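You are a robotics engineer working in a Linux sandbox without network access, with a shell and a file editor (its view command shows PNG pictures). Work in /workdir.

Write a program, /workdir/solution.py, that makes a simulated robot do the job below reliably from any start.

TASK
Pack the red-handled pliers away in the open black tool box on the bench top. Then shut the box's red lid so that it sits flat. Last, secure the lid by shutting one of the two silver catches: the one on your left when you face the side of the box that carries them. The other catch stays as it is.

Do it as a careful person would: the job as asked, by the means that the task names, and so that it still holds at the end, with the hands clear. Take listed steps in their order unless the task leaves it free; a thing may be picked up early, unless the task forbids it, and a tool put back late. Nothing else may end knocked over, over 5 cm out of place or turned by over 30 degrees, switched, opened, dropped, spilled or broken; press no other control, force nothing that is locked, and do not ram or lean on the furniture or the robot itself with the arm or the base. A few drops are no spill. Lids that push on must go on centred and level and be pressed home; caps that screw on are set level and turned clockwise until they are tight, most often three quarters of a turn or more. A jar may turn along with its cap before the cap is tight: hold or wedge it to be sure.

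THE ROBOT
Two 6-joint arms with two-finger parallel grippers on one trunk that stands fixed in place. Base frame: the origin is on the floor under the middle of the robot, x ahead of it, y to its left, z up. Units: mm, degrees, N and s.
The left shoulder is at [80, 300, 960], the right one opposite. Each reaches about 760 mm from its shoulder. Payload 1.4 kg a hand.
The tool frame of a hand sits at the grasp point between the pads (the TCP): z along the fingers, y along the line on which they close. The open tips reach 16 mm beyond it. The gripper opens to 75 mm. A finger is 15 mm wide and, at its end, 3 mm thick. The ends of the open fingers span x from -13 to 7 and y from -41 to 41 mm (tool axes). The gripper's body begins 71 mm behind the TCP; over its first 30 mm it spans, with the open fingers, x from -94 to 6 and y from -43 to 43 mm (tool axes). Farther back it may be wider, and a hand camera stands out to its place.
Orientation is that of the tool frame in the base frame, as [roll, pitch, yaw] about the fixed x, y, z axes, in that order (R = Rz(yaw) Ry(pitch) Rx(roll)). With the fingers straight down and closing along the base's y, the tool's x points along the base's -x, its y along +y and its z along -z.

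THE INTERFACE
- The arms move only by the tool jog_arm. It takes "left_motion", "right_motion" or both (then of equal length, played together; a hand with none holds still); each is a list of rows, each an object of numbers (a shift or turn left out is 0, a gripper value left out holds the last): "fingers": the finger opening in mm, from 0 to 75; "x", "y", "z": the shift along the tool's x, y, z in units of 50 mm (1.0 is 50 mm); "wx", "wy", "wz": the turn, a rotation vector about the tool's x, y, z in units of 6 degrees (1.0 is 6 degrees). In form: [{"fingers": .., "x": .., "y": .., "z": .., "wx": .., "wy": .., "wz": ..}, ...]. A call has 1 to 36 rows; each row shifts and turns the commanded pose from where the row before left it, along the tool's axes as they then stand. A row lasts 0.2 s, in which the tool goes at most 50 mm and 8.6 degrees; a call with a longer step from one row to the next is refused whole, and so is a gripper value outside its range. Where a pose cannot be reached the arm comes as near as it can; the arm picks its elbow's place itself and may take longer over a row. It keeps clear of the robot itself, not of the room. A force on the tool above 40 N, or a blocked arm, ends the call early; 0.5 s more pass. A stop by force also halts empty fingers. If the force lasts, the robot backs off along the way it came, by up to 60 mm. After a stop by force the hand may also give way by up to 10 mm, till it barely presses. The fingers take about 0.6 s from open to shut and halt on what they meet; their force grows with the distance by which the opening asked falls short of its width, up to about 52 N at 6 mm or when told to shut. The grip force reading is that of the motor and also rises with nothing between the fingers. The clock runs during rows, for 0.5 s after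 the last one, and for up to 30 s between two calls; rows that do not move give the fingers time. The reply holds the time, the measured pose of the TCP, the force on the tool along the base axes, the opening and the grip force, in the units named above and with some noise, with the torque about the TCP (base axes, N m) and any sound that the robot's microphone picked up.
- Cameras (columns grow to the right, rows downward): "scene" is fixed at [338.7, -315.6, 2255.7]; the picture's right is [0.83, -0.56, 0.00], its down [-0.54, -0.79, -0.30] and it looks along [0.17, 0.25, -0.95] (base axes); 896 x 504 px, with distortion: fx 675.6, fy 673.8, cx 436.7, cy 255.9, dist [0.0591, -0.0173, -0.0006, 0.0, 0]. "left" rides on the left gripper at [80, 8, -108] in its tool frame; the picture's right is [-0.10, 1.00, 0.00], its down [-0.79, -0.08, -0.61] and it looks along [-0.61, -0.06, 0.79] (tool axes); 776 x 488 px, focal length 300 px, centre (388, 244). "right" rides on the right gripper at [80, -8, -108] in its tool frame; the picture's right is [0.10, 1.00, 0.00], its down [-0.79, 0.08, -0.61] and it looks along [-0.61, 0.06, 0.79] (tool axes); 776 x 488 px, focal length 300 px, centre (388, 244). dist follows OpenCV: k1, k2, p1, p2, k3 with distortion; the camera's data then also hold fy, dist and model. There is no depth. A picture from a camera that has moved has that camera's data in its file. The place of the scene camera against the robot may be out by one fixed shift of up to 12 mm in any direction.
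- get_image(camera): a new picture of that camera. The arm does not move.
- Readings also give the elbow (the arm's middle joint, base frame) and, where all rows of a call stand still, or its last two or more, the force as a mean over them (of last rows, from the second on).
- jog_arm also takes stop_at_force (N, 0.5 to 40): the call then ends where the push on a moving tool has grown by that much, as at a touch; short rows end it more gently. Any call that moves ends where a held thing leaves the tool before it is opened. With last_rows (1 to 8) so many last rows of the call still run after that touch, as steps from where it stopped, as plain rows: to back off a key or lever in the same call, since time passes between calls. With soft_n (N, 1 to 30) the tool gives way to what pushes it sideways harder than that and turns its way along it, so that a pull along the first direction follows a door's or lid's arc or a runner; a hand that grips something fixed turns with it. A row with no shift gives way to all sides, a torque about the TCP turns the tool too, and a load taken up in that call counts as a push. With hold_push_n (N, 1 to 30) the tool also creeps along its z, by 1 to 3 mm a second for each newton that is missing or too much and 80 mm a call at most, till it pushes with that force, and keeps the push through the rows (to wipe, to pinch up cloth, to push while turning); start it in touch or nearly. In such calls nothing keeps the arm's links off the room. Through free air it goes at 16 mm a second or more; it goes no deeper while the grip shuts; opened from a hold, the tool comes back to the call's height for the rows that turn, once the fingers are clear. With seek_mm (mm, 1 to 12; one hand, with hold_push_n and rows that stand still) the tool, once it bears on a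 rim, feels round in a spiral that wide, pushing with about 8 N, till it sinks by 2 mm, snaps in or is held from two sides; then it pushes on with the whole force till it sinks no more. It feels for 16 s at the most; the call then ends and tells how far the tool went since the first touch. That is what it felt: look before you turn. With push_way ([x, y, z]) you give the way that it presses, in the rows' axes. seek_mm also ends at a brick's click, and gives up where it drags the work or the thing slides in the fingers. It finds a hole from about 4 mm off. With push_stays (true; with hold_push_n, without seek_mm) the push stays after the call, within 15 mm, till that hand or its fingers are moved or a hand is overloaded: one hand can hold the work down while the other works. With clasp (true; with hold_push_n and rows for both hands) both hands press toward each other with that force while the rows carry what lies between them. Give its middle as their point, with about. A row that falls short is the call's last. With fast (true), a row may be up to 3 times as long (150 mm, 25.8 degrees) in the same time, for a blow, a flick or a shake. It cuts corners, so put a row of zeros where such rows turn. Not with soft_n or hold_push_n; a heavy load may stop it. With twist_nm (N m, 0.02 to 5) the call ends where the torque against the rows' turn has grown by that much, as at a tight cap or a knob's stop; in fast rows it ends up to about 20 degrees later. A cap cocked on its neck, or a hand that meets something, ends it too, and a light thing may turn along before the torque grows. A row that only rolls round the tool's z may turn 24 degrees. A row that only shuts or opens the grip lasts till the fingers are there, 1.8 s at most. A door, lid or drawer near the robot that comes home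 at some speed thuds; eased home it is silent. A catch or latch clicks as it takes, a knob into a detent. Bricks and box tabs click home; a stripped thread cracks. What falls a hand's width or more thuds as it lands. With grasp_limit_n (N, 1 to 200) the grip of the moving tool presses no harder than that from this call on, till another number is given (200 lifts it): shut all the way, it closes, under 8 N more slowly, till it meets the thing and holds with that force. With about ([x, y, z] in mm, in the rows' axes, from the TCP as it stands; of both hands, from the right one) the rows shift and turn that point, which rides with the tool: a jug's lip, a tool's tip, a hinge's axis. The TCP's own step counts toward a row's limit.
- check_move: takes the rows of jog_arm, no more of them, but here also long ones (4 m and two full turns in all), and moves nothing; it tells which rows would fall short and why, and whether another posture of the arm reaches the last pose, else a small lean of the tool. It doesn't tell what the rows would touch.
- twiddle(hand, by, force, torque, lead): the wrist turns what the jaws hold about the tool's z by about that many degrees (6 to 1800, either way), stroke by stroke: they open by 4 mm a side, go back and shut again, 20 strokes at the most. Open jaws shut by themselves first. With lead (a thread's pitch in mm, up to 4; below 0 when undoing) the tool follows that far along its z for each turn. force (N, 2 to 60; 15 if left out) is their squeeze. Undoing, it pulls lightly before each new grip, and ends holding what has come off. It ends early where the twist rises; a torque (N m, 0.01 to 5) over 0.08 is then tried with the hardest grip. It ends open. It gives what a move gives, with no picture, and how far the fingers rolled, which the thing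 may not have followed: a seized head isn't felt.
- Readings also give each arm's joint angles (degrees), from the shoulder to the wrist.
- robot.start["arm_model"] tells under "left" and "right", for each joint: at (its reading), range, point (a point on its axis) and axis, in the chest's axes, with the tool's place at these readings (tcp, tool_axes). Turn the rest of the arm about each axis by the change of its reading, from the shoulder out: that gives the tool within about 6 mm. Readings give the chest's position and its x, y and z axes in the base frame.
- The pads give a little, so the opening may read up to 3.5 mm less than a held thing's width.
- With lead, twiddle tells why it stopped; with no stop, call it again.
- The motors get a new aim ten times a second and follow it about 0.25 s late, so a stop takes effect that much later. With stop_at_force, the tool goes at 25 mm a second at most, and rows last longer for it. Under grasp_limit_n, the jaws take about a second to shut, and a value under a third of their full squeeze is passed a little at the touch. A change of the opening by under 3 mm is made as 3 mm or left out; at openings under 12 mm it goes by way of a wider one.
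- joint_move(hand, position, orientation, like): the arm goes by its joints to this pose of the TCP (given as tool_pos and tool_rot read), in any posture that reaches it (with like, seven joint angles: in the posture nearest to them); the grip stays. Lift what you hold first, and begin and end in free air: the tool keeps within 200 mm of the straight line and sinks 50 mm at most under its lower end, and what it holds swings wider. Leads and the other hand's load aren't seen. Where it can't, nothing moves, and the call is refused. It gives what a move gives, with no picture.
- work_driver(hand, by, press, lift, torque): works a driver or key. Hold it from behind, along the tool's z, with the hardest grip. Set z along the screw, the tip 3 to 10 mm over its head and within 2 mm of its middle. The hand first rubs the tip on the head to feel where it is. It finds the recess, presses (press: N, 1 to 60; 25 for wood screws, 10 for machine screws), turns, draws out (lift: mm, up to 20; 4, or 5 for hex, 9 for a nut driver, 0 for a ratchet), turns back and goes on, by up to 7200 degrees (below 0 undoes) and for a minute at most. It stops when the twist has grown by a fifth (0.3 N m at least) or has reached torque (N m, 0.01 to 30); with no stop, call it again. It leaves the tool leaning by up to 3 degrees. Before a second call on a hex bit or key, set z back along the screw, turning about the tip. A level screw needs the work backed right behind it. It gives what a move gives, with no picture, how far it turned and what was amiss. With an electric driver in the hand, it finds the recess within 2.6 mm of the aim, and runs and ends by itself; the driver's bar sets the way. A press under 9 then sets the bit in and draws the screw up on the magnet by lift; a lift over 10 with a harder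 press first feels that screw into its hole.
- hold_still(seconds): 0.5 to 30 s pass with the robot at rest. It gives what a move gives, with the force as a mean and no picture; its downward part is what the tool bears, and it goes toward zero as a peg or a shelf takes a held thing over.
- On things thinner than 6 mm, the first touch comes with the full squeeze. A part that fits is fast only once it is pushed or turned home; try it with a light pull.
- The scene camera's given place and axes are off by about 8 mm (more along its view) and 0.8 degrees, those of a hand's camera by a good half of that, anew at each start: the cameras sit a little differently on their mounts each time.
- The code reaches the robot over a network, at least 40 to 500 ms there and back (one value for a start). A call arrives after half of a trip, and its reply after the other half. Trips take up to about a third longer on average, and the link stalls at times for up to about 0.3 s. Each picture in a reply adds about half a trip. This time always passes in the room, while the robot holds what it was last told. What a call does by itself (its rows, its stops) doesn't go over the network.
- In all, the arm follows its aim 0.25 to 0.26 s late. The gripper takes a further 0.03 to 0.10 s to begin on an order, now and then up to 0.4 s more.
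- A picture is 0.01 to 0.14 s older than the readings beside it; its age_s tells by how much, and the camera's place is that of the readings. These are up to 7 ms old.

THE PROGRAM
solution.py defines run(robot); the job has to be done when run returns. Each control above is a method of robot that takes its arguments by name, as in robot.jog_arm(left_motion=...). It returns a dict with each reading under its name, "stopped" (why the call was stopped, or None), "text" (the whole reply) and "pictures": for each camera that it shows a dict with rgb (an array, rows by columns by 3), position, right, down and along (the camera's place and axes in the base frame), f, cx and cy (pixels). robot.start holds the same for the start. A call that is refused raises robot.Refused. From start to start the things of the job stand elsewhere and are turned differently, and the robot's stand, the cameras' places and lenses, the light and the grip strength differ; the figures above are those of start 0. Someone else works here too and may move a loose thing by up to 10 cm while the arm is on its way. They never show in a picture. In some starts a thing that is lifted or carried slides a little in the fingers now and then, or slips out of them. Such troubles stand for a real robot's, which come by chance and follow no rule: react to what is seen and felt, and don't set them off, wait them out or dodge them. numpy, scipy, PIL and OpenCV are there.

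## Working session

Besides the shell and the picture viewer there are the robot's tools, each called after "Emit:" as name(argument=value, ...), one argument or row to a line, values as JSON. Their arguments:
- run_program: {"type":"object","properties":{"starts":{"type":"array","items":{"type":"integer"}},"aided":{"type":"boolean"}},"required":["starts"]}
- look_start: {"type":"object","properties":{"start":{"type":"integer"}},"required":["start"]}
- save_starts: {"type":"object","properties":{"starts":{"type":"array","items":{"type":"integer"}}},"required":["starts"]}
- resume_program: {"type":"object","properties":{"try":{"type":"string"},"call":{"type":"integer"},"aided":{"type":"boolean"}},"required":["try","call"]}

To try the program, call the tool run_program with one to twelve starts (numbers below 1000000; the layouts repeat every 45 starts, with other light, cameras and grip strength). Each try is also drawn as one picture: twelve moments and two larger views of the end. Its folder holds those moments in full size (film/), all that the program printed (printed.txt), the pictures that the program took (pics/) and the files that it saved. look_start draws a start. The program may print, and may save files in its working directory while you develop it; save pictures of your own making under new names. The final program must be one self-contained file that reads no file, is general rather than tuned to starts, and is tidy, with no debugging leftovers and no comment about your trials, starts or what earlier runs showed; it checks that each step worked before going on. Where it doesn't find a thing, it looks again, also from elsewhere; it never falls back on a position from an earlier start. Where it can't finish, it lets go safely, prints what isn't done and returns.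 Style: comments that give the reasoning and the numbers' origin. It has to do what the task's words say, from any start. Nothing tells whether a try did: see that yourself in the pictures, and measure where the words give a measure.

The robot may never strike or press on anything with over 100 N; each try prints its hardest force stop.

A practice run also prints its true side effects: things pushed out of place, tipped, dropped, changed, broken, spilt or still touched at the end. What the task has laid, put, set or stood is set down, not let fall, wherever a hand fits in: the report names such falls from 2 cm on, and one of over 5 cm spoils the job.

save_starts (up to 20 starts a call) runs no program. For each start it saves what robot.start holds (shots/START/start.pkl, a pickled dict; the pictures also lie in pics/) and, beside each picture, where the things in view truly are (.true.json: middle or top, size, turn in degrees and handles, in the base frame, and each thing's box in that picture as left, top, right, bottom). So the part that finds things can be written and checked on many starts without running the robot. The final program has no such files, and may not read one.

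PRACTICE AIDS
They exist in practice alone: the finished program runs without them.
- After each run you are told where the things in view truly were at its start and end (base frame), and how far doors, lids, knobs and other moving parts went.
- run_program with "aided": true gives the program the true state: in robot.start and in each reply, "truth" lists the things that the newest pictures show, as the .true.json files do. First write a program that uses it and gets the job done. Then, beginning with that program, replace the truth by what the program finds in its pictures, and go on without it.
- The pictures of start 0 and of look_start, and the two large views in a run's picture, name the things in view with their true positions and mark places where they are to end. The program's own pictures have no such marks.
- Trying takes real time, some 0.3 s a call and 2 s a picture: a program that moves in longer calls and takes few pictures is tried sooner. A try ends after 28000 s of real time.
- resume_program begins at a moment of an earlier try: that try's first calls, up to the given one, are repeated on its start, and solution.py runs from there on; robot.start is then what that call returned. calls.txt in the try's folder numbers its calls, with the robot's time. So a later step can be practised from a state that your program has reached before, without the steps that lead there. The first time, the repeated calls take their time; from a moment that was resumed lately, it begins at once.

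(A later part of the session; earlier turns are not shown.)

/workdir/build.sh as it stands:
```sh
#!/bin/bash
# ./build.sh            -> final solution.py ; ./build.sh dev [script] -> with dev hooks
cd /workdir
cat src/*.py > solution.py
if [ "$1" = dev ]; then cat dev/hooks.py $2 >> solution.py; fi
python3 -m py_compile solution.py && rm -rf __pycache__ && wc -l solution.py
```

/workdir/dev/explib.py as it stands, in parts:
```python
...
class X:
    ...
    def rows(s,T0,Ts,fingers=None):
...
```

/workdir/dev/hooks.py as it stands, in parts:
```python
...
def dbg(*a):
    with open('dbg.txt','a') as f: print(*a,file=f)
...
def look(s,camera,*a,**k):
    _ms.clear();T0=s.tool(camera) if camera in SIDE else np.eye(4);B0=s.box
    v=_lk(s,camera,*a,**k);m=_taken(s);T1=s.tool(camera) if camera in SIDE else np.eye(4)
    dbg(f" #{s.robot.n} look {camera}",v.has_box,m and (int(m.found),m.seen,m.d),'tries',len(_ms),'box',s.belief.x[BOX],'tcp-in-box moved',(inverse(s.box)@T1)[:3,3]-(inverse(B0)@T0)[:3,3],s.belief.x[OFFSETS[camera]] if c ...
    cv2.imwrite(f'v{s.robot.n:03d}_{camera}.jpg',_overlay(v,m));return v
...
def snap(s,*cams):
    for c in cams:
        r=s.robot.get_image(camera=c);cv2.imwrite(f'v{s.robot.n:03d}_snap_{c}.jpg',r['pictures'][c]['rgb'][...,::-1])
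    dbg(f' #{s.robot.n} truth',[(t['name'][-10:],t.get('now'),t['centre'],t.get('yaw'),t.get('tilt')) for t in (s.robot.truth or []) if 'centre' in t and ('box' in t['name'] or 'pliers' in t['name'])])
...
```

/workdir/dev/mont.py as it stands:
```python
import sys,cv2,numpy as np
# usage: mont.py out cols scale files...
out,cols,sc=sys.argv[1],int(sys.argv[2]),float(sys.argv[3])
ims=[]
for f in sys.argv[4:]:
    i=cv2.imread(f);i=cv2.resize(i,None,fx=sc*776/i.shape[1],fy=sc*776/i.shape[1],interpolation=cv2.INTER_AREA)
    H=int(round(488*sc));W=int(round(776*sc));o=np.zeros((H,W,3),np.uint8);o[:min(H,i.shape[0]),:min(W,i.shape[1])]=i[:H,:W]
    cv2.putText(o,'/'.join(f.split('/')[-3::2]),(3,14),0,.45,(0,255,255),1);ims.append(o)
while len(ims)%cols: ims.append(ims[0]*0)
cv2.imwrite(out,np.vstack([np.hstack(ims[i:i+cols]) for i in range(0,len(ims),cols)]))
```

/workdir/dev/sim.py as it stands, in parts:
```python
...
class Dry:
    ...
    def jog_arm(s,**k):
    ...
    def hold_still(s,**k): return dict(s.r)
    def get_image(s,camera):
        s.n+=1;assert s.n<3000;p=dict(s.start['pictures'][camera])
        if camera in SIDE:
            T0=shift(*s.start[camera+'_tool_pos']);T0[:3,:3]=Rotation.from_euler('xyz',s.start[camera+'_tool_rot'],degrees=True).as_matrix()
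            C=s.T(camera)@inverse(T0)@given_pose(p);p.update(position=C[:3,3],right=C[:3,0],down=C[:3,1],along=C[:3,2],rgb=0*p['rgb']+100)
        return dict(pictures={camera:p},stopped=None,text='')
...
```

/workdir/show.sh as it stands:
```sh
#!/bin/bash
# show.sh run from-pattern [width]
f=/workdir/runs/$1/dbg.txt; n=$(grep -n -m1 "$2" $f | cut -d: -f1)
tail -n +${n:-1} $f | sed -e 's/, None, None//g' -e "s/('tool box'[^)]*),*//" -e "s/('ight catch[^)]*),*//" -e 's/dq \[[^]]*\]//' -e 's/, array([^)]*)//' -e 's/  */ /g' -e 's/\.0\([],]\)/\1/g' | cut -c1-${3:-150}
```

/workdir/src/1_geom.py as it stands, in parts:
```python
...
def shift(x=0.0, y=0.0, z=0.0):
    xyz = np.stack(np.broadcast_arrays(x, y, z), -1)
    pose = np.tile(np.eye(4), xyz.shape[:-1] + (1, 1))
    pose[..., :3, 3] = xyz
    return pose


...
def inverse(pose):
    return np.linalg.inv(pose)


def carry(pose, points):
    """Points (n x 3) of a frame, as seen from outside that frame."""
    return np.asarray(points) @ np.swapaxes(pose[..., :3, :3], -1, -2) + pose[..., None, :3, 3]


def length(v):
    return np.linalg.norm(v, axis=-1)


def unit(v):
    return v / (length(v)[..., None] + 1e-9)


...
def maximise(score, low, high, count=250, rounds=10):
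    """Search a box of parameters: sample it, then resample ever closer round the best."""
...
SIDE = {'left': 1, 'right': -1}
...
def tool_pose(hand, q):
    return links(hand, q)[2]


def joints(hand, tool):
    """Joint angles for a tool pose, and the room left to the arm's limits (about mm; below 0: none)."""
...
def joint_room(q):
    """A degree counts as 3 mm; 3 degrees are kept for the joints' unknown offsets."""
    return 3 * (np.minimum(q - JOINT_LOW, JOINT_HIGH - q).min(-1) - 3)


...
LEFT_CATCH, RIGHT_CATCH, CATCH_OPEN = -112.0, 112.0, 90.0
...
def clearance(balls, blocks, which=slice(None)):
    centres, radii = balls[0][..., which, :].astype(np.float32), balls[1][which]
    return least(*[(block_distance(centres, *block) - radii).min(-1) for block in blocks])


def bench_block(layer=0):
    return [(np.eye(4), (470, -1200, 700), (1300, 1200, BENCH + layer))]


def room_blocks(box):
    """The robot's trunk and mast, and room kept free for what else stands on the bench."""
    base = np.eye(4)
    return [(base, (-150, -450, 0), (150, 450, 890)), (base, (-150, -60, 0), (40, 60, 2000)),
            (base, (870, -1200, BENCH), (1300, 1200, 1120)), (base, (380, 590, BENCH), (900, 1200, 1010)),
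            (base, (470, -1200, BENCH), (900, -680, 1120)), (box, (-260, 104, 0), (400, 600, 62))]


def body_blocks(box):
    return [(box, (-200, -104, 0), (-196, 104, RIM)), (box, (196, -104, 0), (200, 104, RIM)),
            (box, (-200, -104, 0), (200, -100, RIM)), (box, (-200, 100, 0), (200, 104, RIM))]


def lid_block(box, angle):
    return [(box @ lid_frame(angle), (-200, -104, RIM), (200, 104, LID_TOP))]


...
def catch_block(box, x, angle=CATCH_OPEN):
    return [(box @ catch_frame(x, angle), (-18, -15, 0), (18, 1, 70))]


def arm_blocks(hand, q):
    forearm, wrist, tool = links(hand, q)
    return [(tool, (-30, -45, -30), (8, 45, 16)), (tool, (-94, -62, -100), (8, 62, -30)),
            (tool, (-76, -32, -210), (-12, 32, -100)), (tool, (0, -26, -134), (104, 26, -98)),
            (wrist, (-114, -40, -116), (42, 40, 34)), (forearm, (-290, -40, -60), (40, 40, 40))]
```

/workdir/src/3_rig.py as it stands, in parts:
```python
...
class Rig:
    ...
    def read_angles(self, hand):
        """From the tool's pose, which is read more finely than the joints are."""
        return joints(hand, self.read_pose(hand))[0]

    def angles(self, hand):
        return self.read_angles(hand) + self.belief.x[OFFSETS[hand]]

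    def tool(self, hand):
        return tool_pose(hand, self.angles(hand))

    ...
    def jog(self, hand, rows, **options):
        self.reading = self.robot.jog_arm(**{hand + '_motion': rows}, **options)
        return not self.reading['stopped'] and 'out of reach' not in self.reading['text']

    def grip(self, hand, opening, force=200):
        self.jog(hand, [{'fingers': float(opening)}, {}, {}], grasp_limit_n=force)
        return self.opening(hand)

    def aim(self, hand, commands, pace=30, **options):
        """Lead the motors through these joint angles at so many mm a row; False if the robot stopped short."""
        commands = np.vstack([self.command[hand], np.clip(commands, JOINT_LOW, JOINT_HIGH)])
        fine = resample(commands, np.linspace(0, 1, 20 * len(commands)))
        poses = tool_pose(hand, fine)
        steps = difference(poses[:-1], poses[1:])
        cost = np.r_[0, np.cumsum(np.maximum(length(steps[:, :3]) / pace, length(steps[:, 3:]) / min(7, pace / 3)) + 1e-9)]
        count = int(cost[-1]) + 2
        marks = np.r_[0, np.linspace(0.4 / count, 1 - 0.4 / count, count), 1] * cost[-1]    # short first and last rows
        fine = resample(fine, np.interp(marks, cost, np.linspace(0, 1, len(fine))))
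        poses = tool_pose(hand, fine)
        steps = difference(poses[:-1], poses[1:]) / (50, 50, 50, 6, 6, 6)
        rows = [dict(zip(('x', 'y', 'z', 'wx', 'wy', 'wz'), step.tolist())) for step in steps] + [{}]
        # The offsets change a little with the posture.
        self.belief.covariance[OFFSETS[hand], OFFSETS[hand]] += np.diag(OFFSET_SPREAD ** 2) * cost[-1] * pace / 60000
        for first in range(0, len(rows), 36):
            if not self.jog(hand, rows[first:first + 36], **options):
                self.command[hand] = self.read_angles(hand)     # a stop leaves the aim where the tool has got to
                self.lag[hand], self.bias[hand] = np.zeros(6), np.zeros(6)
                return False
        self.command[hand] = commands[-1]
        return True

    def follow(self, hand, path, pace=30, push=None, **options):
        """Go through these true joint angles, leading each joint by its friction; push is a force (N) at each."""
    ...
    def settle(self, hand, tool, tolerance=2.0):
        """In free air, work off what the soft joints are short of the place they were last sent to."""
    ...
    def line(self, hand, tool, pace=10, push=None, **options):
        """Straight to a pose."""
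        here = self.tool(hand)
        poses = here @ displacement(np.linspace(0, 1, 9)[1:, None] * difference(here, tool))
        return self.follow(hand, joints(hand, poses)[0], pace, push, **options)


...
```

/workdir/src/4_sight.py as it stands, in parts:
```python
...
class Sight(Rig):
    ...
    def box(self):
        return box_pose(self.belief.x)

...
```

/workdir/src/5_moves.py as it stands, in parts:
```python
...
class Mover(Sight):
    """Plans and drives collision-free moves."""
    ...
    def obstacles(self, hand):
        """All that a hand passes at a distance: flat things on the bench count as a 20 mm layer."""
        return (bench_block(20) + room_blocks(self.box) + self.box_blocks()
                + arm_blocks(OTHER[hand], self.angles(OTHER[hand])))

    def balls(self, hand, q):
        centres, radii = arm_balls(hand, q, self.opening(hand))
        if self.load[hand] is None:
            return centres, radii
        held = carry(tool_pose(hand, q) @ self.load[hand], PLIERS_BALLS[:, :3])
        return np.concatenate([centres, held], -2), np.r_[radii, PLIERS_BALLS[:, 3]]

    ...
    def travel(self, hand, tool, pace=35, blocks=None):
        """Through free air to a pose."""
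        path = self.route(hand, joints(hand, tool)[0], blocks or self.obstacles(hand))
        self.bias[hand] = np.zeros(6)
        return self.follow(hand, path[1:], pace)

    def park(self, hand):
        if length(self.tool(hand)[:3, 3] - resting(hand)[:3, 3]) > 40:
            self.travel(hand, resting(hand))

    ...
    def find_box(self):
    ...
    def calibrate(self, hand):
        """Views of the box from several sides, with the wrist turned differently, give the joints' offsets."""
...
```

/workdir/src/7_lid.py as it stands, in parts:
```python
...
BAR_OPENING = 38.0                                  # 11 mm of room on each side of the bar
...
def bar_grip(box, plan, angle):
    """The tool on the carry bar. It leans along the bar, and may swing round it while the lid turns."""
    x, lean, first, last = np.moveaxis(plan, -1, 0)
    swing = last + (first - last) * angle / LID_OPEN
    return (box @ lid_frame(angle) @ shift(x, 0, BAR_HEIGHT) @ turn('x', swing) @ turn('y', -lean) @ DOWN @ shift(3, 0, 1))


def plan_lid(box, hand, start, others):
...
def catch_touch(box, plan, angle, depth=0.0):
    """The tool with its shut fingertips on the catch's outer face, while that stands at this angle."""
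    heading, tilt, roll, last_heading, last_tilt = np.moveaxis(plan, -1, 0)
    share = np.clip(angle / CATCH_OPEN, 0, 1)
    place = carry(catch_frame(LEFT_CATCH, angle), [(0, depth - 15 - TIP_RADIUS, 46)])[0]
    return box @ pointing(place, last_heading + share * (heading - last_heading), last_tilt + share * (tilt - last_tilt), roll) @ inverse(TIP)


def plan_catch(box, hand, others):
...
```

View /tmp/m.png

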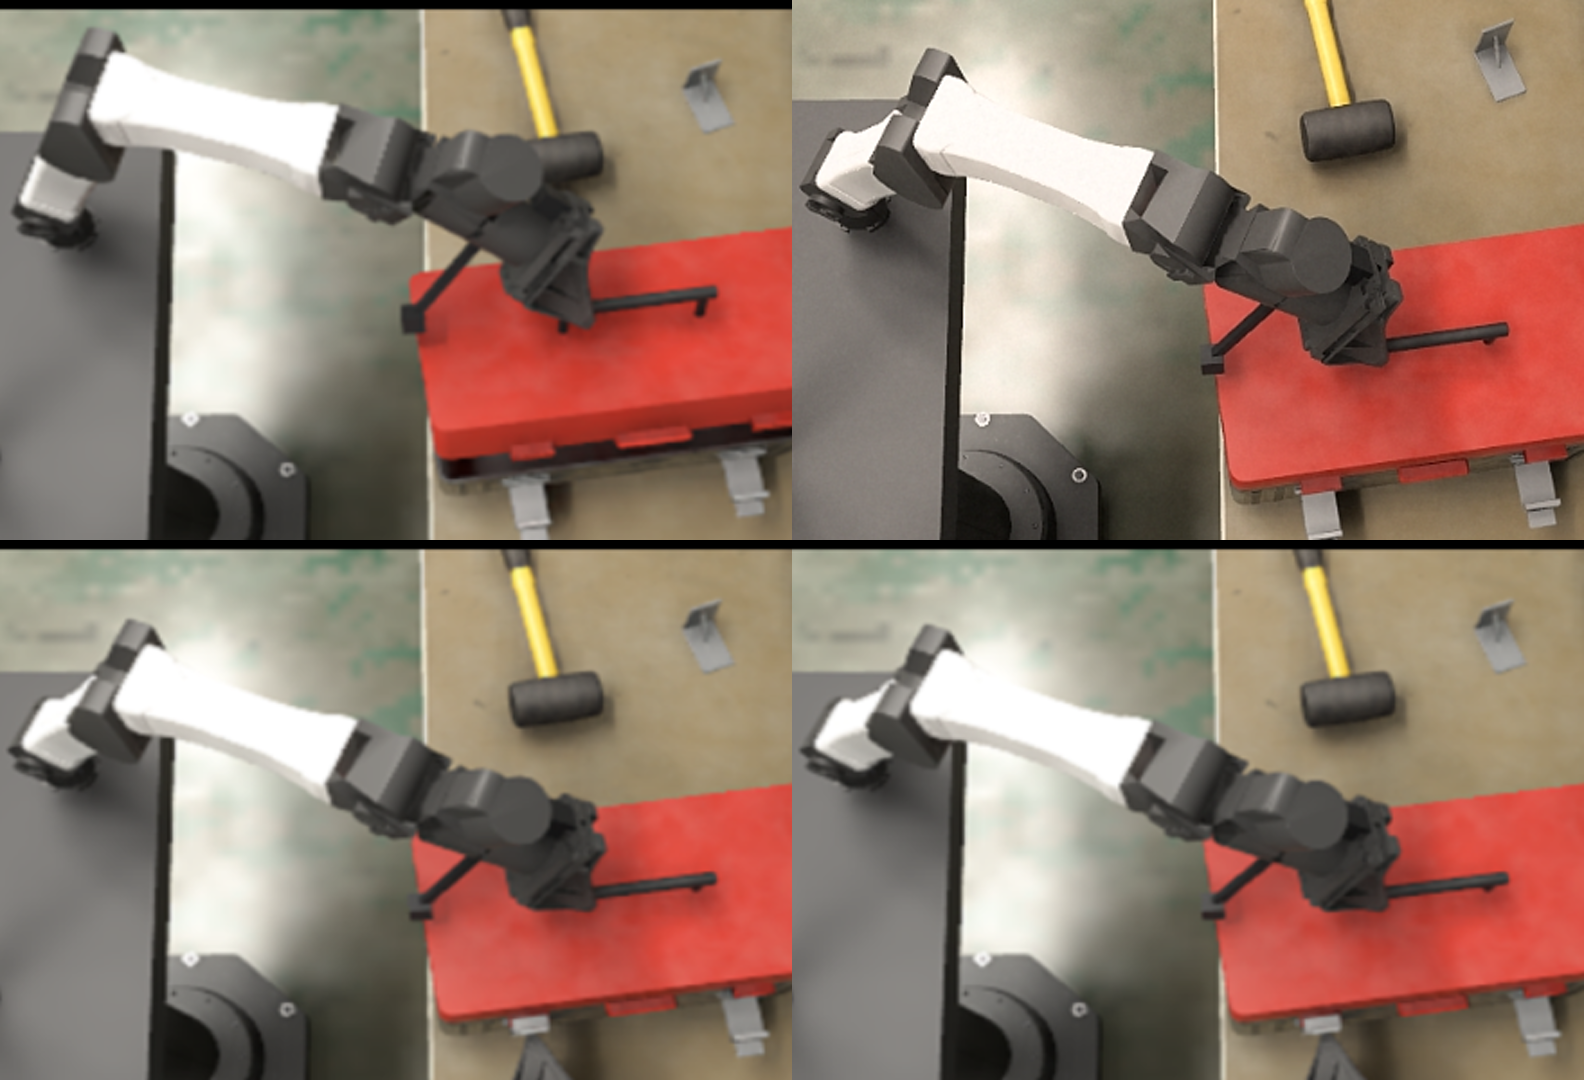

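```bash
cd /workdir && cat > dev/x4.py <<'E'
def run(robot):
    def show(r):
        print(r['clock'],r['left_tool_pos'],r['left_tool_rot'],r['left_joint angles'],r['left_wrist_force'],r['left_width'],r['stopped'])
        T=shift(*r['left_tool_pos']);T[:3,:3]=Rotation.from_euler('xyz',r['left_tool_rot'],degrees=True).as_matrix()
        q,room=joints('left',T);print('   ik',q,room,tool_pose('left',q)[:3,3])
    show(robot.start)
    show(robot.jog_arm(left_motion=[{'fingers':0.0},{},{}],grasp_limit_n=200))
    for i in range(3): show(robot.hold_still(seconds=1))
E
./build.sh dev dev/x4.py
```

```text
1013 solution.py
```

Emit:
resume_program(
  try="009_start9",
  call=26,
  aided=true,
)

```text
start 9: the program ran to its end; ended at 86 s after 4 calls; force stops 0; side effects: tool box lid is still touched; picture: runs/010_start9/film.png
truly, at the start (base frame, mm): pliers middle [591.0, -258.0, 868.0], turned -106.0 degrees; tool box top [667.0, 71.0, 863.0], turned 7.0 degrees; tool box lid middle [645.0, 245.0, 1078.0], turned to 105.0 degrees (shut 0.0, open 105.0); tool box left catch middle [574.0, -85.0, 939.0], turned to 90.0 degrees (shut 0.0, open 90.0); oily hose clamp middle [630.0, -426.0, 866.0], turned 0.0 degrees; rubber mallet middle [600.0, 500.0, 889.0], turned -80.0 degrees; oily hose clamp middle [630.0, -556.0, 866.0], turned 0.0 degrees; tool box middle [667.0, 71.0, 921.0], turned 7.0 degrees
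truly, at the end (base frame, mm): pliers middle [591.0, -258.0, 868.0], turned -106.0 degrees; tool box lid middle [670.0, 65.0, 1026.0], turned to -0.0 degrees (shut 0.0, open 105.0); tool box left catch middle [575.0, -87.0, 939.0], turned to 90.0 degrees (shut 0.0, open 90.0); tool box middle [669.0, 69.0, 921.0], turned 7.0 degrees; tool box right catch middle [798.0, -59.0, 939.0], turned to 90.0 degrees (shut 0.0, open 90.0); rubber mallet middle [600.0, 500.0, 889.0], turned -80.0 degrees; oily hose clamp middle [630.0, -426.0, 866.0], turned 0.0 degrees; solenoid valve middle [979.0, 122.0, 891.0], turned -91.0 degrees; oily hose clamp middle [630.0, -556.0, 866.0], turned 0.0 degrees; solenoid valve middle [982.0, 248.0, 891.0], turned -89.0 degrees
truly, parts that move: tool box lid turns from 0 (shut) to 105 (open) degrees: 105 at the start, -0 to 105 on the way, -0 at the end; tool box left catch turns from 0 (shut) to 90 (open) degrees: 90 at the start, 90 to 90 on the way, 90 at the end; tool box right catch turns from 0 (shut) to 90 (open) degrees: 90 at the start, 90 to 90 on the way, 90 at the end
80.0 [618.7, 66.7, 1003.7] [-160.3, 39.0, -157.3] [23.4, 57.2, 0.0, 21.9, 59.1, 101.1, 34.8] [9.5, -3.4, 0.8] 13.8 None
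   ik [ 23.4  57.1  22.1  59.  101.1  34.8] 5.413980970855846 [ 618.7   66.7 1003.7]
81.3 [625.8, 63.7, 1020.3] [-157.1, 41.3, -155.2] [23.4, 57.5, 0.0, 19.2, 58.2, 101.1, 34.8] [7.6, -2.5, 0.8] 13.5 None
   ik [ 23.4  57.1  20.   57.8 101.2  34.8] 3.0386105611910352 [ 625.8   63.7 1020.3]
82.9 [638.0, 58.5, 1062.1] [-148.8, 46.3, -149.4] [23.4, 55.2, 0.0, 18.4, 53.4, 101.3, 34.8] [4.9, -1.5, 4.0] 13.5 None
   ik [ 23.4  54.8  19.3  52.9 101.3  34.8] 2.4484847552507745 [ 638.    58.5 1062.1]
84.5 [638.1, 58.4, 1062.2] [-148.8, 46.3, -149.4] [23.4, 55.2, 0.0, 18.5, 53.4, 101.3, 34.8] [5.6, -0.3, 4.7] 13.5 None
   ik [ 23.4  55.2  18.5  53.3 101.3  34.8] 1.786599231618311 [ 638.1   58.4 1062.2]
86.1 [638.1, 58.4, 1062.2] [-148.8, 46.3, -149.4] [23.4, 55.2, 0.0, 18.5, 53.4, 101.3, 34.8] [5.1, -1.9, 3.7] 13.5 None
   ik [ 23.4  55.2  18.5  53.3 101.3  34.8] 1.786599231618311 [ 638.1   58.4 1062.2]
```

```bash
cd /workdir && cat > dev/x4.py <<'E'
def run(robot):
    def show(r):
        print(r['clock'],r['left_tool_pos'],r['left_joint angles'],r['left_wrist_force'],[(t['name'],t['centre'],t.get('tilt'),t.get('now')) for t in r.get('truth',[]) if 'centre' in t and t['name'] in('tool box','tool box lid')])
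    show(robot.start)
    for i in range(4):
        r=robot.get_image(camera='left');cv2.imwrite(f'l{i}.png',r['pictures']['left']['rgb'][...,::-1]);show(r)
        r=robot.get_image(camera='right');cv2.imwrite(f'r{i}.png',r['pictures']['right']['rgb'][...,::-1])
        show(robot.hold_still(seconds=.5))
E
./build.sh dev dev/x4.py
```

```text
1013 solution.py
```

Emit:
resume_program(
  try="009_start9",
  call=26,
  aided=true,
)

```text
start 9: the program crashed; ended at 80 s after 1 calls; force stops 0; side effects: tool box lid is still touched; picture: runs/011_start9/film.png
truly, at the start (base frame, mm): pliers middle [591.0, -258.0, 868.0], turned -106.0 degrees; tool box top [667.0, 71.0, 863.0], turned 7.0 degrees; tool box lid middle [645.0, 245.0, 1078.0], turned to 105.0 degrees (shut 0.0, open 105.0); tool box left catch middle [574.0, -85.0, 939.0], turned to 90.0 degrees (shut 0.0, open 90.0); oily hose clamp middle [630.0, -426.0, 866.0], turned 0.0 degrees; rubber mallet middle [600.0, 500.0, 889.0], turned -80.0 degrees; oily hose clamp middle [630.0, -556.0, 866.0], turned 0.0 degrees; tool box middle [667.0, 71.0, 921.0], turned 7.0 degrees
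truly, at the end (base frame, mm): pliers middle [591.0, -258.0, 868.0], turned -106.0 degrees; tool box lid middle [670.0, 65.0, 1026.0], turned to -0.0 degrees (shut 0.0, open 105.0); tool box left catch middle [575.0, -87.0, 939.0], turned to 90.0 degrees (shut 0.0, open 90.0); tool box middle [669.0, 69.0, 921.0], turned 7.0 degrees; tool box right catch middle [798.0, -59.0, 939.0], turned to 90.0 degrees (shut 0.0, open 90.0); oily hose clamp middle [630.0, -426.0, 866.0], turned 0.0 degrees; rubber mallet middle [600.0, 500.0, 889.0], turned -80.0 degrees; solenoid valve middle [979.0, 122.0, 891.0], turned -91.0 degrees; oily hose clamp middle [630.0, -556.0, 866.0], turned 0.0 degrees; solenoid valve middle [982.0, 248.0, 891.0], turned -89.0 degrees
truly, parts that move: tool box lid turns from 0 (shut) to 105 (open) degrees: 105 at the start, -0 to 105 on the way, -0 at the end; tool box left catch turns from 0 (shut) to 90 (open) degrees: 90 at the start, 90 to 90 on the way, 90 at the end; tool box right catch turns from 0 (shut) to 90 (open) degrees: 90 at the start, 90 to 90 on the way, 90 at the end
80.0 [618.7, 66.7, 1003.7] [23.4, 57.2, 0.0, 21.9, 59.1, 101.1, 34.8] [9.5, -3.4, 0.8] [('tool box lid', [670.0, 65.0, 1026.0], None, -0.0), ('tool box', [669.0, 69.0, 921.0], 0, None)]
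Traceback (most recent call last):
  File "solution.py", line 1011, in run
    r=robot.get_image(camera='left');cv2.imwrite(f'l{i}.png',r['pictures']['left']['rgb'][...,::-1]);show(r)
                                                                                                     ~~~~^^^
  File "solution.py", line 1008, in show
    print(r['clock'],r['left_tool_pos'],r['left_joint angles'],r['left_wrist_force'],[(t['name'],t['centre'],t.get('tilt'),t.get('now')) for t in r.get('truth',[]) if 'centre' in t and t['name'] in('tool box','tool box lid')])
          ~^^^^^^^^^
KeyError: 'clock'
```

```bash
cd /workdir/runs/011_start9 && python3 ../../dev/mont.py /tmp/m.png 2 0.8 l0.png l3.png r0.png r3.png
```

```text
[ WARN:0@0.018] global loadsave.cpp:275 findDecoder imread_('l3.png'): can't open/read file: check file path/integrity
Traceback (most recent call last):
  File "/workdir/runs/011_start9/../../dev/mont.py", line 6, in <module>
    i=cv2.imread(f);i=cv2.resize(i,None,fx=sc*776/i.shape[1],fy=sc*776/i.shape[1],interpolation=cv2.INTER_AREA)
                                                  ^^^^^^^
AttributeError: 'NoneType' object has no attribute 'shape'
```

View /tmp/m.png

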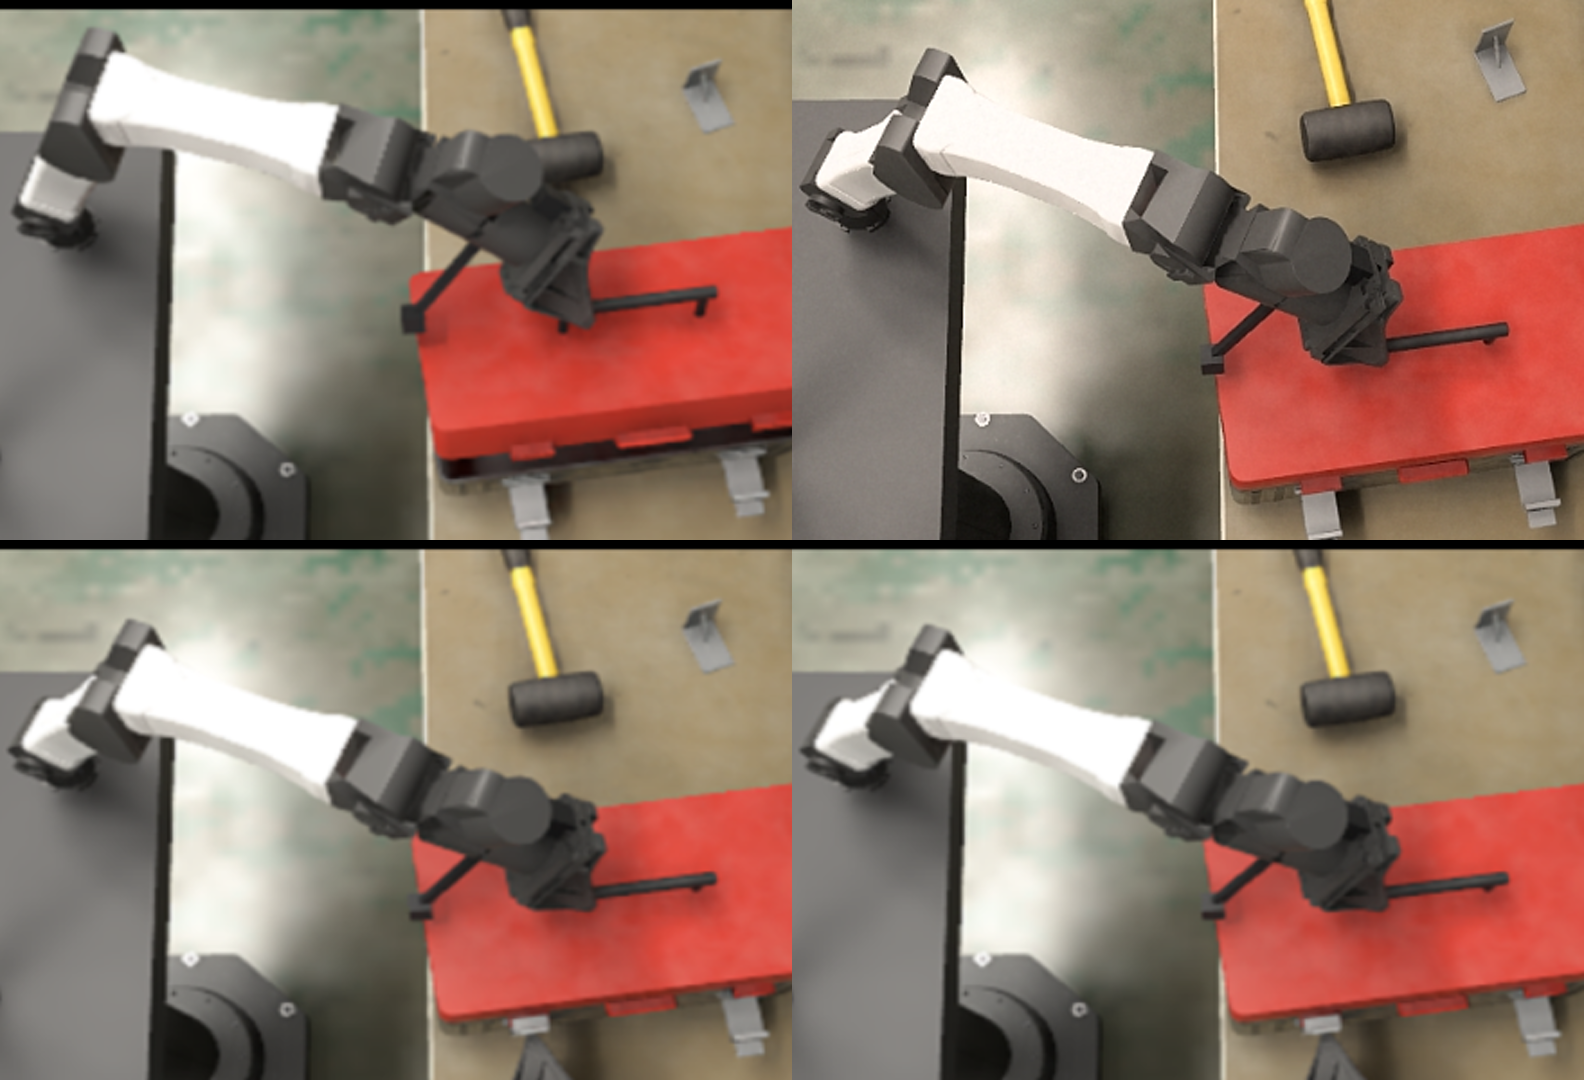

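```bash
cd /workdir && sed -i "s/\[...,::-1\]);show(r)/[...,::-1]);print(r['pictures']['left']['position'])/" dev/x4.py && ./build.sh dev dev/x4.py
```

```text
1013 solution.py
```

Emit:
resume_program(
  try="009_start9",
  call=26,
  aided=true,
)

```text
start 9: the program ran to its end; ended at 86 s after 12 calls; force stops 0; side effects: tool box lid is still touched; picture: runs/012_start9/film.png
truly, at the start (base frame, mm): pliers middle [591.0, -258.0, 868.0], turned -106.0 degrees; tool box top [667.0, 71.0, 863.0], turned 7.0 degrees; tool box lid middle [645.0, 245.0, 1078.0], turned to 105.0 degrees (shut 0.0, open 105.0); tool box left catch middle [574.0, -85.0, 939.0], turned to 90.0 degrees (shut 0.0, open 90.0); oily hose clamp middle [630.0, -426.0, 866.0], turned 0.0 degrees; rubber mallet middle [600.0, 500.0, 889.0], turned -80.0 degrees; oily hose clamp middle [630.0, -556.0, 866.0], turned 0.0 degrees; tool box middle [667.0, 71.0, 921.0], turned 7.0 degrees
truly, at the end (base frame, mm): pliers middle [591.0, -258.0, 868.0], turned -106.0 degrees; tool box lid middle [670.0, 65.0, 1026.0], turned to -0.0 degrees (shut 0.0, open 105.0); tool box left catch middle [575.0, -87.0, 939.0], turned to 90.0 degrees (shut 0.0, open 90.0); tool box middle [669.0, 69.0, 921.0], turned 7.0 degrees; tool box right catch middle [798.0, -59.0, 939.0], turned to 90.0 degrees (shut 0.0, open 90.0); rubber mallet middle [600.0, 500.0, 889.0], turned -80.0 degrees; oily hose clamp middle [630.0, -426.0, 866.0], turned 0.0 degrees; solenoid valve middle [979.0, 122.0, 891.0], turned -91.0 degrees; oily hose clamp middle [630.0, -556.0, 866.0], turned 0.0 degrees; solenoid valve middle [982.0, 248.0, 891.0], turned -89.0 degrees
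truly, parts that move: tool box lid turns from 0 (shut) to 105 (open) degrees: 105 at the start, -0 to 105 on the way, -0 at the end; tool box left catch turns from 0 (shut) to 90 (open) degrees: 90 at the start, 90 to 90 on the way, 90 at the end; tool box right catch turns from 0 (shut) to 90 (open) degrees: 90 at the start, 90 to 90 on the way, 90 at the end
80.0 [618.7, 66.7, 1003.7] [23.4, 57.2, 0.0, 21.9, 59.1, 101.1, 34.8] [9.5, -3.4, 0.8] [('tool box lid', [670.0, 65.0, 1026.0], None, -0.0), ('tool box', [669.0, 69.0, 921.0], 0, None)]
[ 487.2   58.4 1026.8]
81.6 [634.0, 60.0, 1052.8] [23.4, 54.6, 0.0, 20.7, 53.8, 101.2, 34.8] [6.6, -1.5, 3.8] [('tool box lid', [670.0, 65.0, 1026.0], None, -0.0), ('tool box', [669.0, 69.0, 921.0], 0, None)]
[ 500.8   52.2 1062.6]
83.1 [636.6, 59.1, 1061.2] [23.4, 54.0, 0.0, 20.8, 52.5, 101.3, 34.8] [6.4, -2.2, 4.7] [('tool box lid', [670.0, 65.0, 1026.0], None, -0.0), ('tool box', [669.0, 69.0, 921.0], 0, None)]
[ 502.1   51.8 1064.8]
84.7 [636.6, 59.1, 1061.2] [23.4, 54.0, 0.0, 20.8, 52.5, 101.3, 34.8] [5.9, -1.4, 5.3] [('tool box lid', [670.0, 65.0, 1026.0], None, -0.0), ('tool box', [669.0, 69.0, 921.0], 0, None)]
[ 502.1   51.8 1064.8]
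86.2 [636.6, 59.1, 1061.3] [23.4, 54.0, 0.0, 20.9, 52.5, 101.3, 34.8] [6.4, -0.9, 4.9] [('tool box lid', [670.0, 65.0, 1026.0], None, -0.0), ('tool box', [669.0, 69.0, 921.0], 0, None)]
```

```bash
cd /workdir/runs/012_start9 && python3 ../../dev/mont.py /tmp/m2.png 2 0.7 l0.png l3.png r0.png r3.png
```

```text
(no output)
```

View /tmp/m2.png

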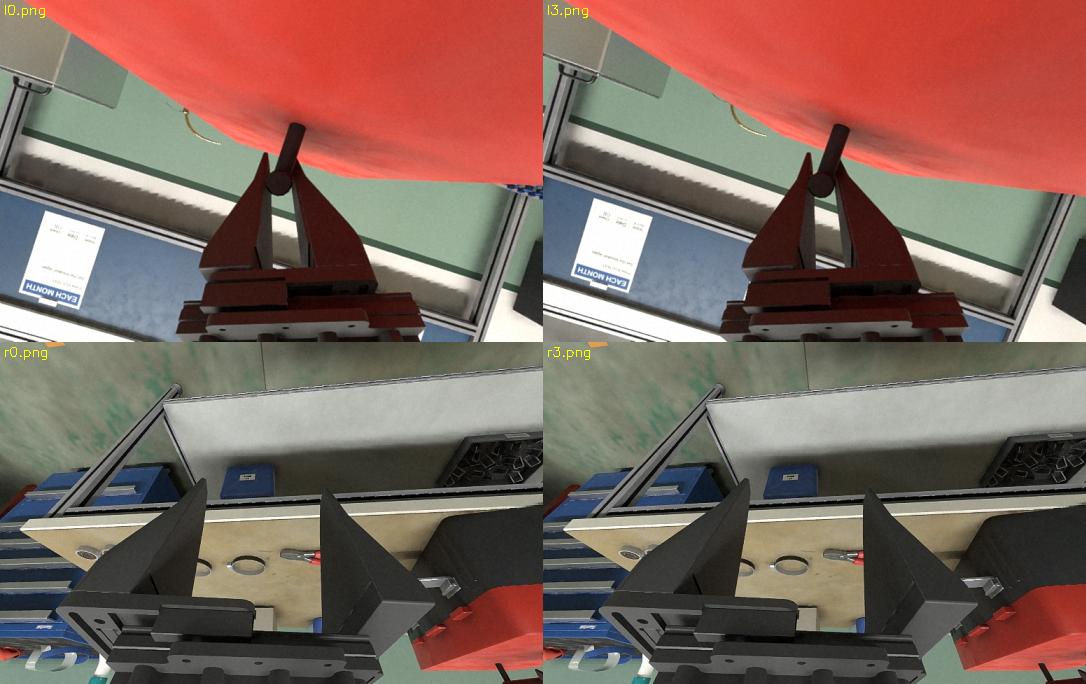

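```bash
cd /workdir
python3 - <<'E'
import re
p='/workdir/src/3_rig.py';s=open(p).read()
s=s.replace("""            if not self.jog(hand, rows[first:first + 36], **options):
                self.command[hand] = self.read_angles(hand)     # a stop leaves the aim where the tool has got to
                self.lag[hand], self.bias[hand] = np.zeros(6), np.zeros(6)
                return False
""","""            if not self.jog(hand, rows[first:first + 36], **options):
                return False
""")
s=s.replace("""        return not self.reading['stopped'] and 'out of reach' not in self.reading['text']
""","""        done = not self.reading['stopped'] and 'out of reach' not in self.reading['text']
        for arm in [] if done else SIDE if self.reading['stopped'] else [hand]:
            self.command[arm] = self.read_angles(arm)       # a stop leaves both aims where the tools have got to
            self.lag[arm], self.bias[arm] = np.zeros(6), np.zeros(6)
        return done
""")
open(p,'w').write(s)
E
cat > dev/x5.py <<'E'
def run(robot):
    m=Mover(robot);m.find_box()
    for h in ('right','left'):
        m.calibrate(h)
        if h=='right': m.park(h)
    h='left';o=bench_block(20)+room_blocks(m.box)+body_blocks(m.box)
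    p,v=plan_lid(m.box,h,105,o);dbg('lid plan',p,v)
    m.grip(h,BAR_OPENING)
    m.travel(h,bar_grip(m.box,p,105)@shift(z=-60));m.look(h)
    T=bar_grip(m.box,p,105)@shift(z=3);m.line(h,T);m.settle(h,T)
    m.grip(h,0,25)
    m.follow(h,joints(h,bar_grip(m.box,p,np.linspace(105,15,19)))[0],8)
    m.follow(h,joints(h,bar_grip(m.box,p,np.linspace(15,-1,9)))[0],2.5)
    m.lid=0;m.grip(h,0);m.look('scene');snap(m)
    g='right';qh=joints(h,bar_grip(m.box,p,0))[0]
    c,w=plan_catch(m.box,g,o+lid_block(m.box,0)+catch_block(m.box,RIGHT_CATCH)+arm_blocks(h,m.angles(h)));dbg('catch plan',c,w)
    m.grip(g,0)
    m.travel(g,catch_touch(m.box,c,90,-20)@shift(z=-60));m.look(g)
    T=catch_touch(m.box,c,90,-20);m.line(g,T)
    m.follow(g,[joints(g,catch_touch(m.box,c,b))[0] for b in np.linspace(90,0,13)],6)
    y=m.box[:3,1];q=joints(g,catch_touch(m.box,c,0))[0]
    m.follow(g,[q],6,push=4*y);snap(m,g)
    m.line(g,catch_touch(m.box,c,0)@shift(z=-50));m.catch=0
    tgt=carry(m.box,[(-112,-118,140)])[0];eye=carry(m.box,[(-250,-122,142)])[0];blocks=m.obstacles(g)
    def score(q):
        cam=tool_pose(g,q)@m.mount[g];sight=unit(carry(inverse(cam),[tgt])[...,0,:]);room=clearance(m.balls(g,q),blocks)
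        return 4*np.minimum(room-20,0)-length((cam[...,:3,3]-eye)*(.4,2,2))-100*length(sight-unit(np.array([0,-.36,1])))+np.minimum(joint_room(q),0)*5
    qq,v=maximise(score,(-60,-30,35,-85,5,-115),(75,90,170,85,175,115),300,14);dbg('view',qq,v)
    m.travel(g,tool_pose(g,qq));snap(m,g)
    dbg('LIFT')
    for a in (5,10,16):
        m.follow(h,[joints(h,bar_grip(m.box,p,a))[0]],5,push=(0,0,a/3));snap(m,g)
    m.follow(h,[qh],5);snap(m,g)
    dbg('PUSH')
    m.travel(g,catch_touch(m.box,c,0)@shift(z=-50));m.look(g);m.line(g,catch_touch(m.box,c,0))
    m.follow(h,[qh],10,push=-6*y+(0,0,-8))
    way=(m.tool(g)[:3,:3].T@y).tolist()
    for f in (10,18,25,30):
        m.jog(g,[{}]*12,hold_push_n=f,push_way=way);dbg(f,m.tool(g)[:3,3],m.reading['right_wrist_force'],m.reading['left_wrist_force']);snap(m,g)
    m.jog(g,[{'z':-.5}]*4);snap(m,g,'scene')
E
./build.sh dev dev/x5.py && timeout 300 python3 dev/sim.py 12
```

```text
1047 solution.py
12 dry ok 6.6
```

Emit:
run_program(
  starts=[12],
  aided=true,
)

```text
start 12: the program ran to its end; ended at 165 s after 68 calls; force stops 0; side effects: tool box lid is still touched; tool box left catch is still touched; picture: runs/013_start12/film.png
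truly, at the start (base frame, mm): pliers middle [640.0, -130.0, 868.0], turned -17.0 degrees; tool box top [684.0, 144.0, 863.0], turned 0.0 degrees; tool box lid middle [683.0, 319.0, 1078.0], turned to 105.0 degrees (shut 0.0, open 105.0); tool box left catch middle [573.0, 0.0, 939.0], turned to 90.0 degrees (shut 0.0, open 90.0); oily hose clamp middle [630.0, -426.0, 866.0], turned 0.0 degrees; rubber mallet middle [600.0, 500.0, 889.0], turned -80.0 degrees; oily hose clamp middle [630.0, -556.0, 866.0], turned 0.0 degrees; tool box middle [684.0, 144.0, 921.0], turned 0.0 degrees; greasy bearing middle [550.0, -700.0, 866.0], turned 0.0 degrees
truly, at the end (base frame, mm): pliers middle [640.0, -130.0, 868.0], turned -17.0 degrees; tool box lid middle [690.0, 179.0, 1026.0], turned to -0.0 degrees (shut 0.0, open 105.0); tool box left catch middle [582.0, 58.0, 986.0], turned to -0.0 degrees (shut 0.0, open 90.0); tool box middle [689.0, 182.0, 921.0], turned 2.0 degrees; tool box right catch middle [806.0, 44.0, 939.0], turned to 90.0 degrees (shut 0.0, open 90.0); rubber mallet middle [600.0, 500.0, 889.0], turned -80.0 degrees; solenoid valve middle [979.0, 122.0, 891.0], turned -91.0 degrees; solenoid valve middle [982.0, 248.0, 891.0], turned -89.0 degrees; steel angle bracket middle [810.0, 507.0, 885.0], turned -70.0 degrees; solenoid valve middle [1029.0, 248.0, 891.0], turned -92.0 degrees; solenoid valve middle [1030.0, 123.0, 891.0], turned -90.0 degrees; parts tray middle [1030.0, 200.0, 870.0], turned -90.0 degrees
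truly, parts that move: tool box lid turns from 0 (shut) to 105 (open) degrees: 105 at the start, -0 to 105 on the way, -0 at the end; tool box left catch turns from 0 (shut) to 90 (open) degrees: 90 at the start, -0 to 90 on the way, -0 at the end; tool box right catch turns from 0 (shut) to 90 (open) degrees: 90 at the start, 90 to 90 on the way, 90 at the end
```

```bash
cd /workdir && ./show.sh 013_start12 "lid plan" 170 | sed "s/('pliers[^)]*),//"; ls runs/013_start12/*snap*
```

```text
lid plan [-45. 48.3 18.4 -16.4] 30.943758120046102
 #26 grip left (38,) {} -> 38.1 0.0
 #27 t=71 l to [ 584.7 411.3 1060.5] err [-1.2 1.4 2.5] F [0.3, 0.7, 1.8] w 38.1 
 #28 look left True (83, 102) tries 1 box [682.7 157.7 1.6] tcp-in-box moved [0.7 1.5 1.1] [-1.1 0.5 -0.3 1.9 0.8 0.1]
 #29 t=74 l to [ 632.7 370.9 1058.1] err [-1.9 -0.6 0.8] F [-6.4, -2.5, -0.1] w 38.1 
 #30 settle 1x err [0.9 0.4 0.3]
 #31 grip left (0, 25) {} -> 13.6 23.8
 #32 t=86 l to [ 635.8 181.7 1089.8] err [ 4.3 -7.2 -6.3] F [-4.7, -0.3, -6.8] w 13.6 
 #33 left STOP/TEXT None ['heard: thud']
 #33 t=92 l to [ 636.6 154. 1063.3] err [1.7 1.8 3. ] F [6.1, -0.5, 4.6] w 13.6 
 #34 grip left (0,) {} -> 13.3 51.6
 #35 look scene False (73, 148) tries 8 box [682.7 157.7 1.6] tcp-in-box moved [0. 0. 0.] 
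 #35 truth [ ('ol box lid', -0, [682, 142, 1026]), ('left catch', 90, [571, 2, 939]), ]
catch plan [78.1 72.5 70. 83.8 91.4] 54.493728987008836
 #36 grip right (0,) {} -> 0.0 40.0
 #37 t=101 r to [563.1 -66.1 928.3] err [-1.1 -1.4 1. ] F [-6.4, 0, 0.5] w 0.0 
 #38 look right True (71, 81) tries 1 box [682.7 157.8 1.6] tcp-in-box moved [ 0.3 -0.4 0.2] [ 1.6 0.2 -0.2 -1.3 1.8 1.2]
 #39 t=105 r to [573.3 -9.7 910.3] err [ 0.1 -2. 1.3] F [-7.5, -1.8, 1.2] w 0.0 
 #40 t=110 r to [573.5 15.7 992.7] err [ 1.2 -2.4 0.9] F [-6.2, -3.3, 0.7] w 0.0 
 #41 t=112 r to [573.5 15.7 992.7] err [0.1 0.6 1.7] F [-3.4, -5.4, 0.6] w 0.0 ('push', [-0, 4, 0])
 #42 truth [ ('ol box lid', -0, [682, 142, 1026]), ('left catch', 3.3, [570, 23, 986]), ]
 #43 t=115 r to [569.6 -34.2 991.5] err [ 0.2 0.1 -5.6] F [6.7, 1.1, -1.5] w 0.0 
view [ 37.5 12.1 119.9 -28.7 113. 62.1] -29.62807947797835
 #44 t=120 r to [ 497.3 -1.4 1023.7] err [ 0.8 -1.8 1.7] F [0.7, -1, 1] w 0.0 
 #45 truth [ ('ol box lid', -0, [682, 142, 1026]), ('left catch', 3.6, [570, 22, 985]), ]
LIFT
 #46 t=124 l to [ 636.3 163.6 1074.2] err [ 2.4 -4.2 -5.8] F [-2.5, -1.3, -5.1] w 13.3 ('push', [0, 0, 2])
 #47 truth [ ('ol box lid', 0.2, [682, 142, 1026]), ('left catch', 3.6, [570, 22, 985]), ]
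 #48 t=127 l to [ 636.1 172.4 1082.4] err [ -2.3 -8.2 -12.3] F [7.5, -3.3, -1.6] w 13.6 ('push', [0, 0, 3])
 #49 truth [ ('ol box lid', 0.2, [677, 146, 1026]), ('left catch', 3.6, [565, 28, 985]), ]
 #50 t=130 l to [ 635.8 183.7 1091.2] err [ -4.3 -14.2 -19.6] F [3.2, -3.6, -7] w 13.6 ('push', [0, 0, 5])
 #51 truth [ ('ol box lid', 0.2, [675, 150, 1026]), ('left catch', 3.6, [561, 33, 985]), ]
 #52 t=136 l to [ 636.5 155.5 1065.2] err [-5.3 9.2 1.6] F [-5.2, 3.5, -0.9] w 13.3 
 #53 truth [ ('ol box lid', -0, [675, 150, 1026]), ('left catch', 3.6, [561, 33, 985]), ]
PUSH
 #54 t=141 r to [569.6 -34.2 991.5] err [-0.3 1. 2.5] F [-6.7, -0.3, 1] w 0.0 
 #55 look right True (44, 74) tries 1 box [682.5 157.2 1.6] tcp-in-box moved [ 1.7 0.4 -0.3] [ 1.5 0.2 -0.3 -0.9 2.1 1.2]
 #56 t=144 r to [573.2 15.2 992.7] err [ 1.4 -2.3 2.7] F [-6.9, -2.3, 0.5] w 0.0 
 #57 t=147 l to [ 636.5 155.5 1065.2] err [-5. -1.5 -0.8] F [1.3, 4.8, 9.8] w 13.3 ('push', [0, -6, -8])
10 [575.6 20.4 995.2] [-14.2, -11.1, 1.3] [0.8, 5.8, 10.3]
 #59 truth [ ('ol box lid', -0, [676, 144, 1026]), ('left catch', 2.8, [565, 26, 986]), ]
18 [577.5 30.6 995.7] [-10.2, -16.2, 1.7] [0.7, 7.6, 7.5]
 #61 truth [ ('ol box lid', -0, [680, 150, 1026]), ('left catch', 2.2, [566, 34, 986]), ]
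 #62 right STOP/TEXT None ['heard: click']
25 [582.5 57. 997.1] [-10.3, -20.9, 2.1] [-0.3, 11.7, 6.6]
 #63 truth [ ('ol box lid', -0, [688, 172, 1026]), ('left catch', -0, [573, 58, 986]), ]
30 [591.2 86.2 998. ] [6.1, -21.5, 1.4] [0.2, 16.9, 5.6]
 #65 truth [ ('ol box lid', -0, [696, 203, 1026]), ('left catch', -0, [585, 86, 986]), ]
 #68 truth [ ('ol box lid', -0, [690, 179, 1026]), ('left catch', -0, [582, 58, 986]), ]
runs/013_start12/v042_snap_right.jpg
runs/013_start12/v045_snap_right.jpg
runs/013_start12/v047_snap_right.jpg
runs/013_start12/v049_snap_right.jpg
runs/013_start12/v051_snap_right.jpg
runs/013_start12/v053_snap_right.jpg
runs/013_start12/v059_snap_right.jpg
runs/013_start12/v061_snap_right.jpg
runs/013_start12/v063_snap_right.jpg
runs/013_start12/v065_snap_right.jpg
runs/013_start12/v067_snap_right.jpg
runs/013_start12/v068_snap_scene.jpg
```

```bash
cd /workdir
cd runs/013_start12 && python3 - <<'E'
import cv2,numpy as np
a=cv2.imread('v045_snap_right.jpg');b=cv2.imread('v067_snap_right.jpg')
cv2.imwrite('/tmp/m.png',np.hstack([a,b]))
E
```

```text
(no output)
```

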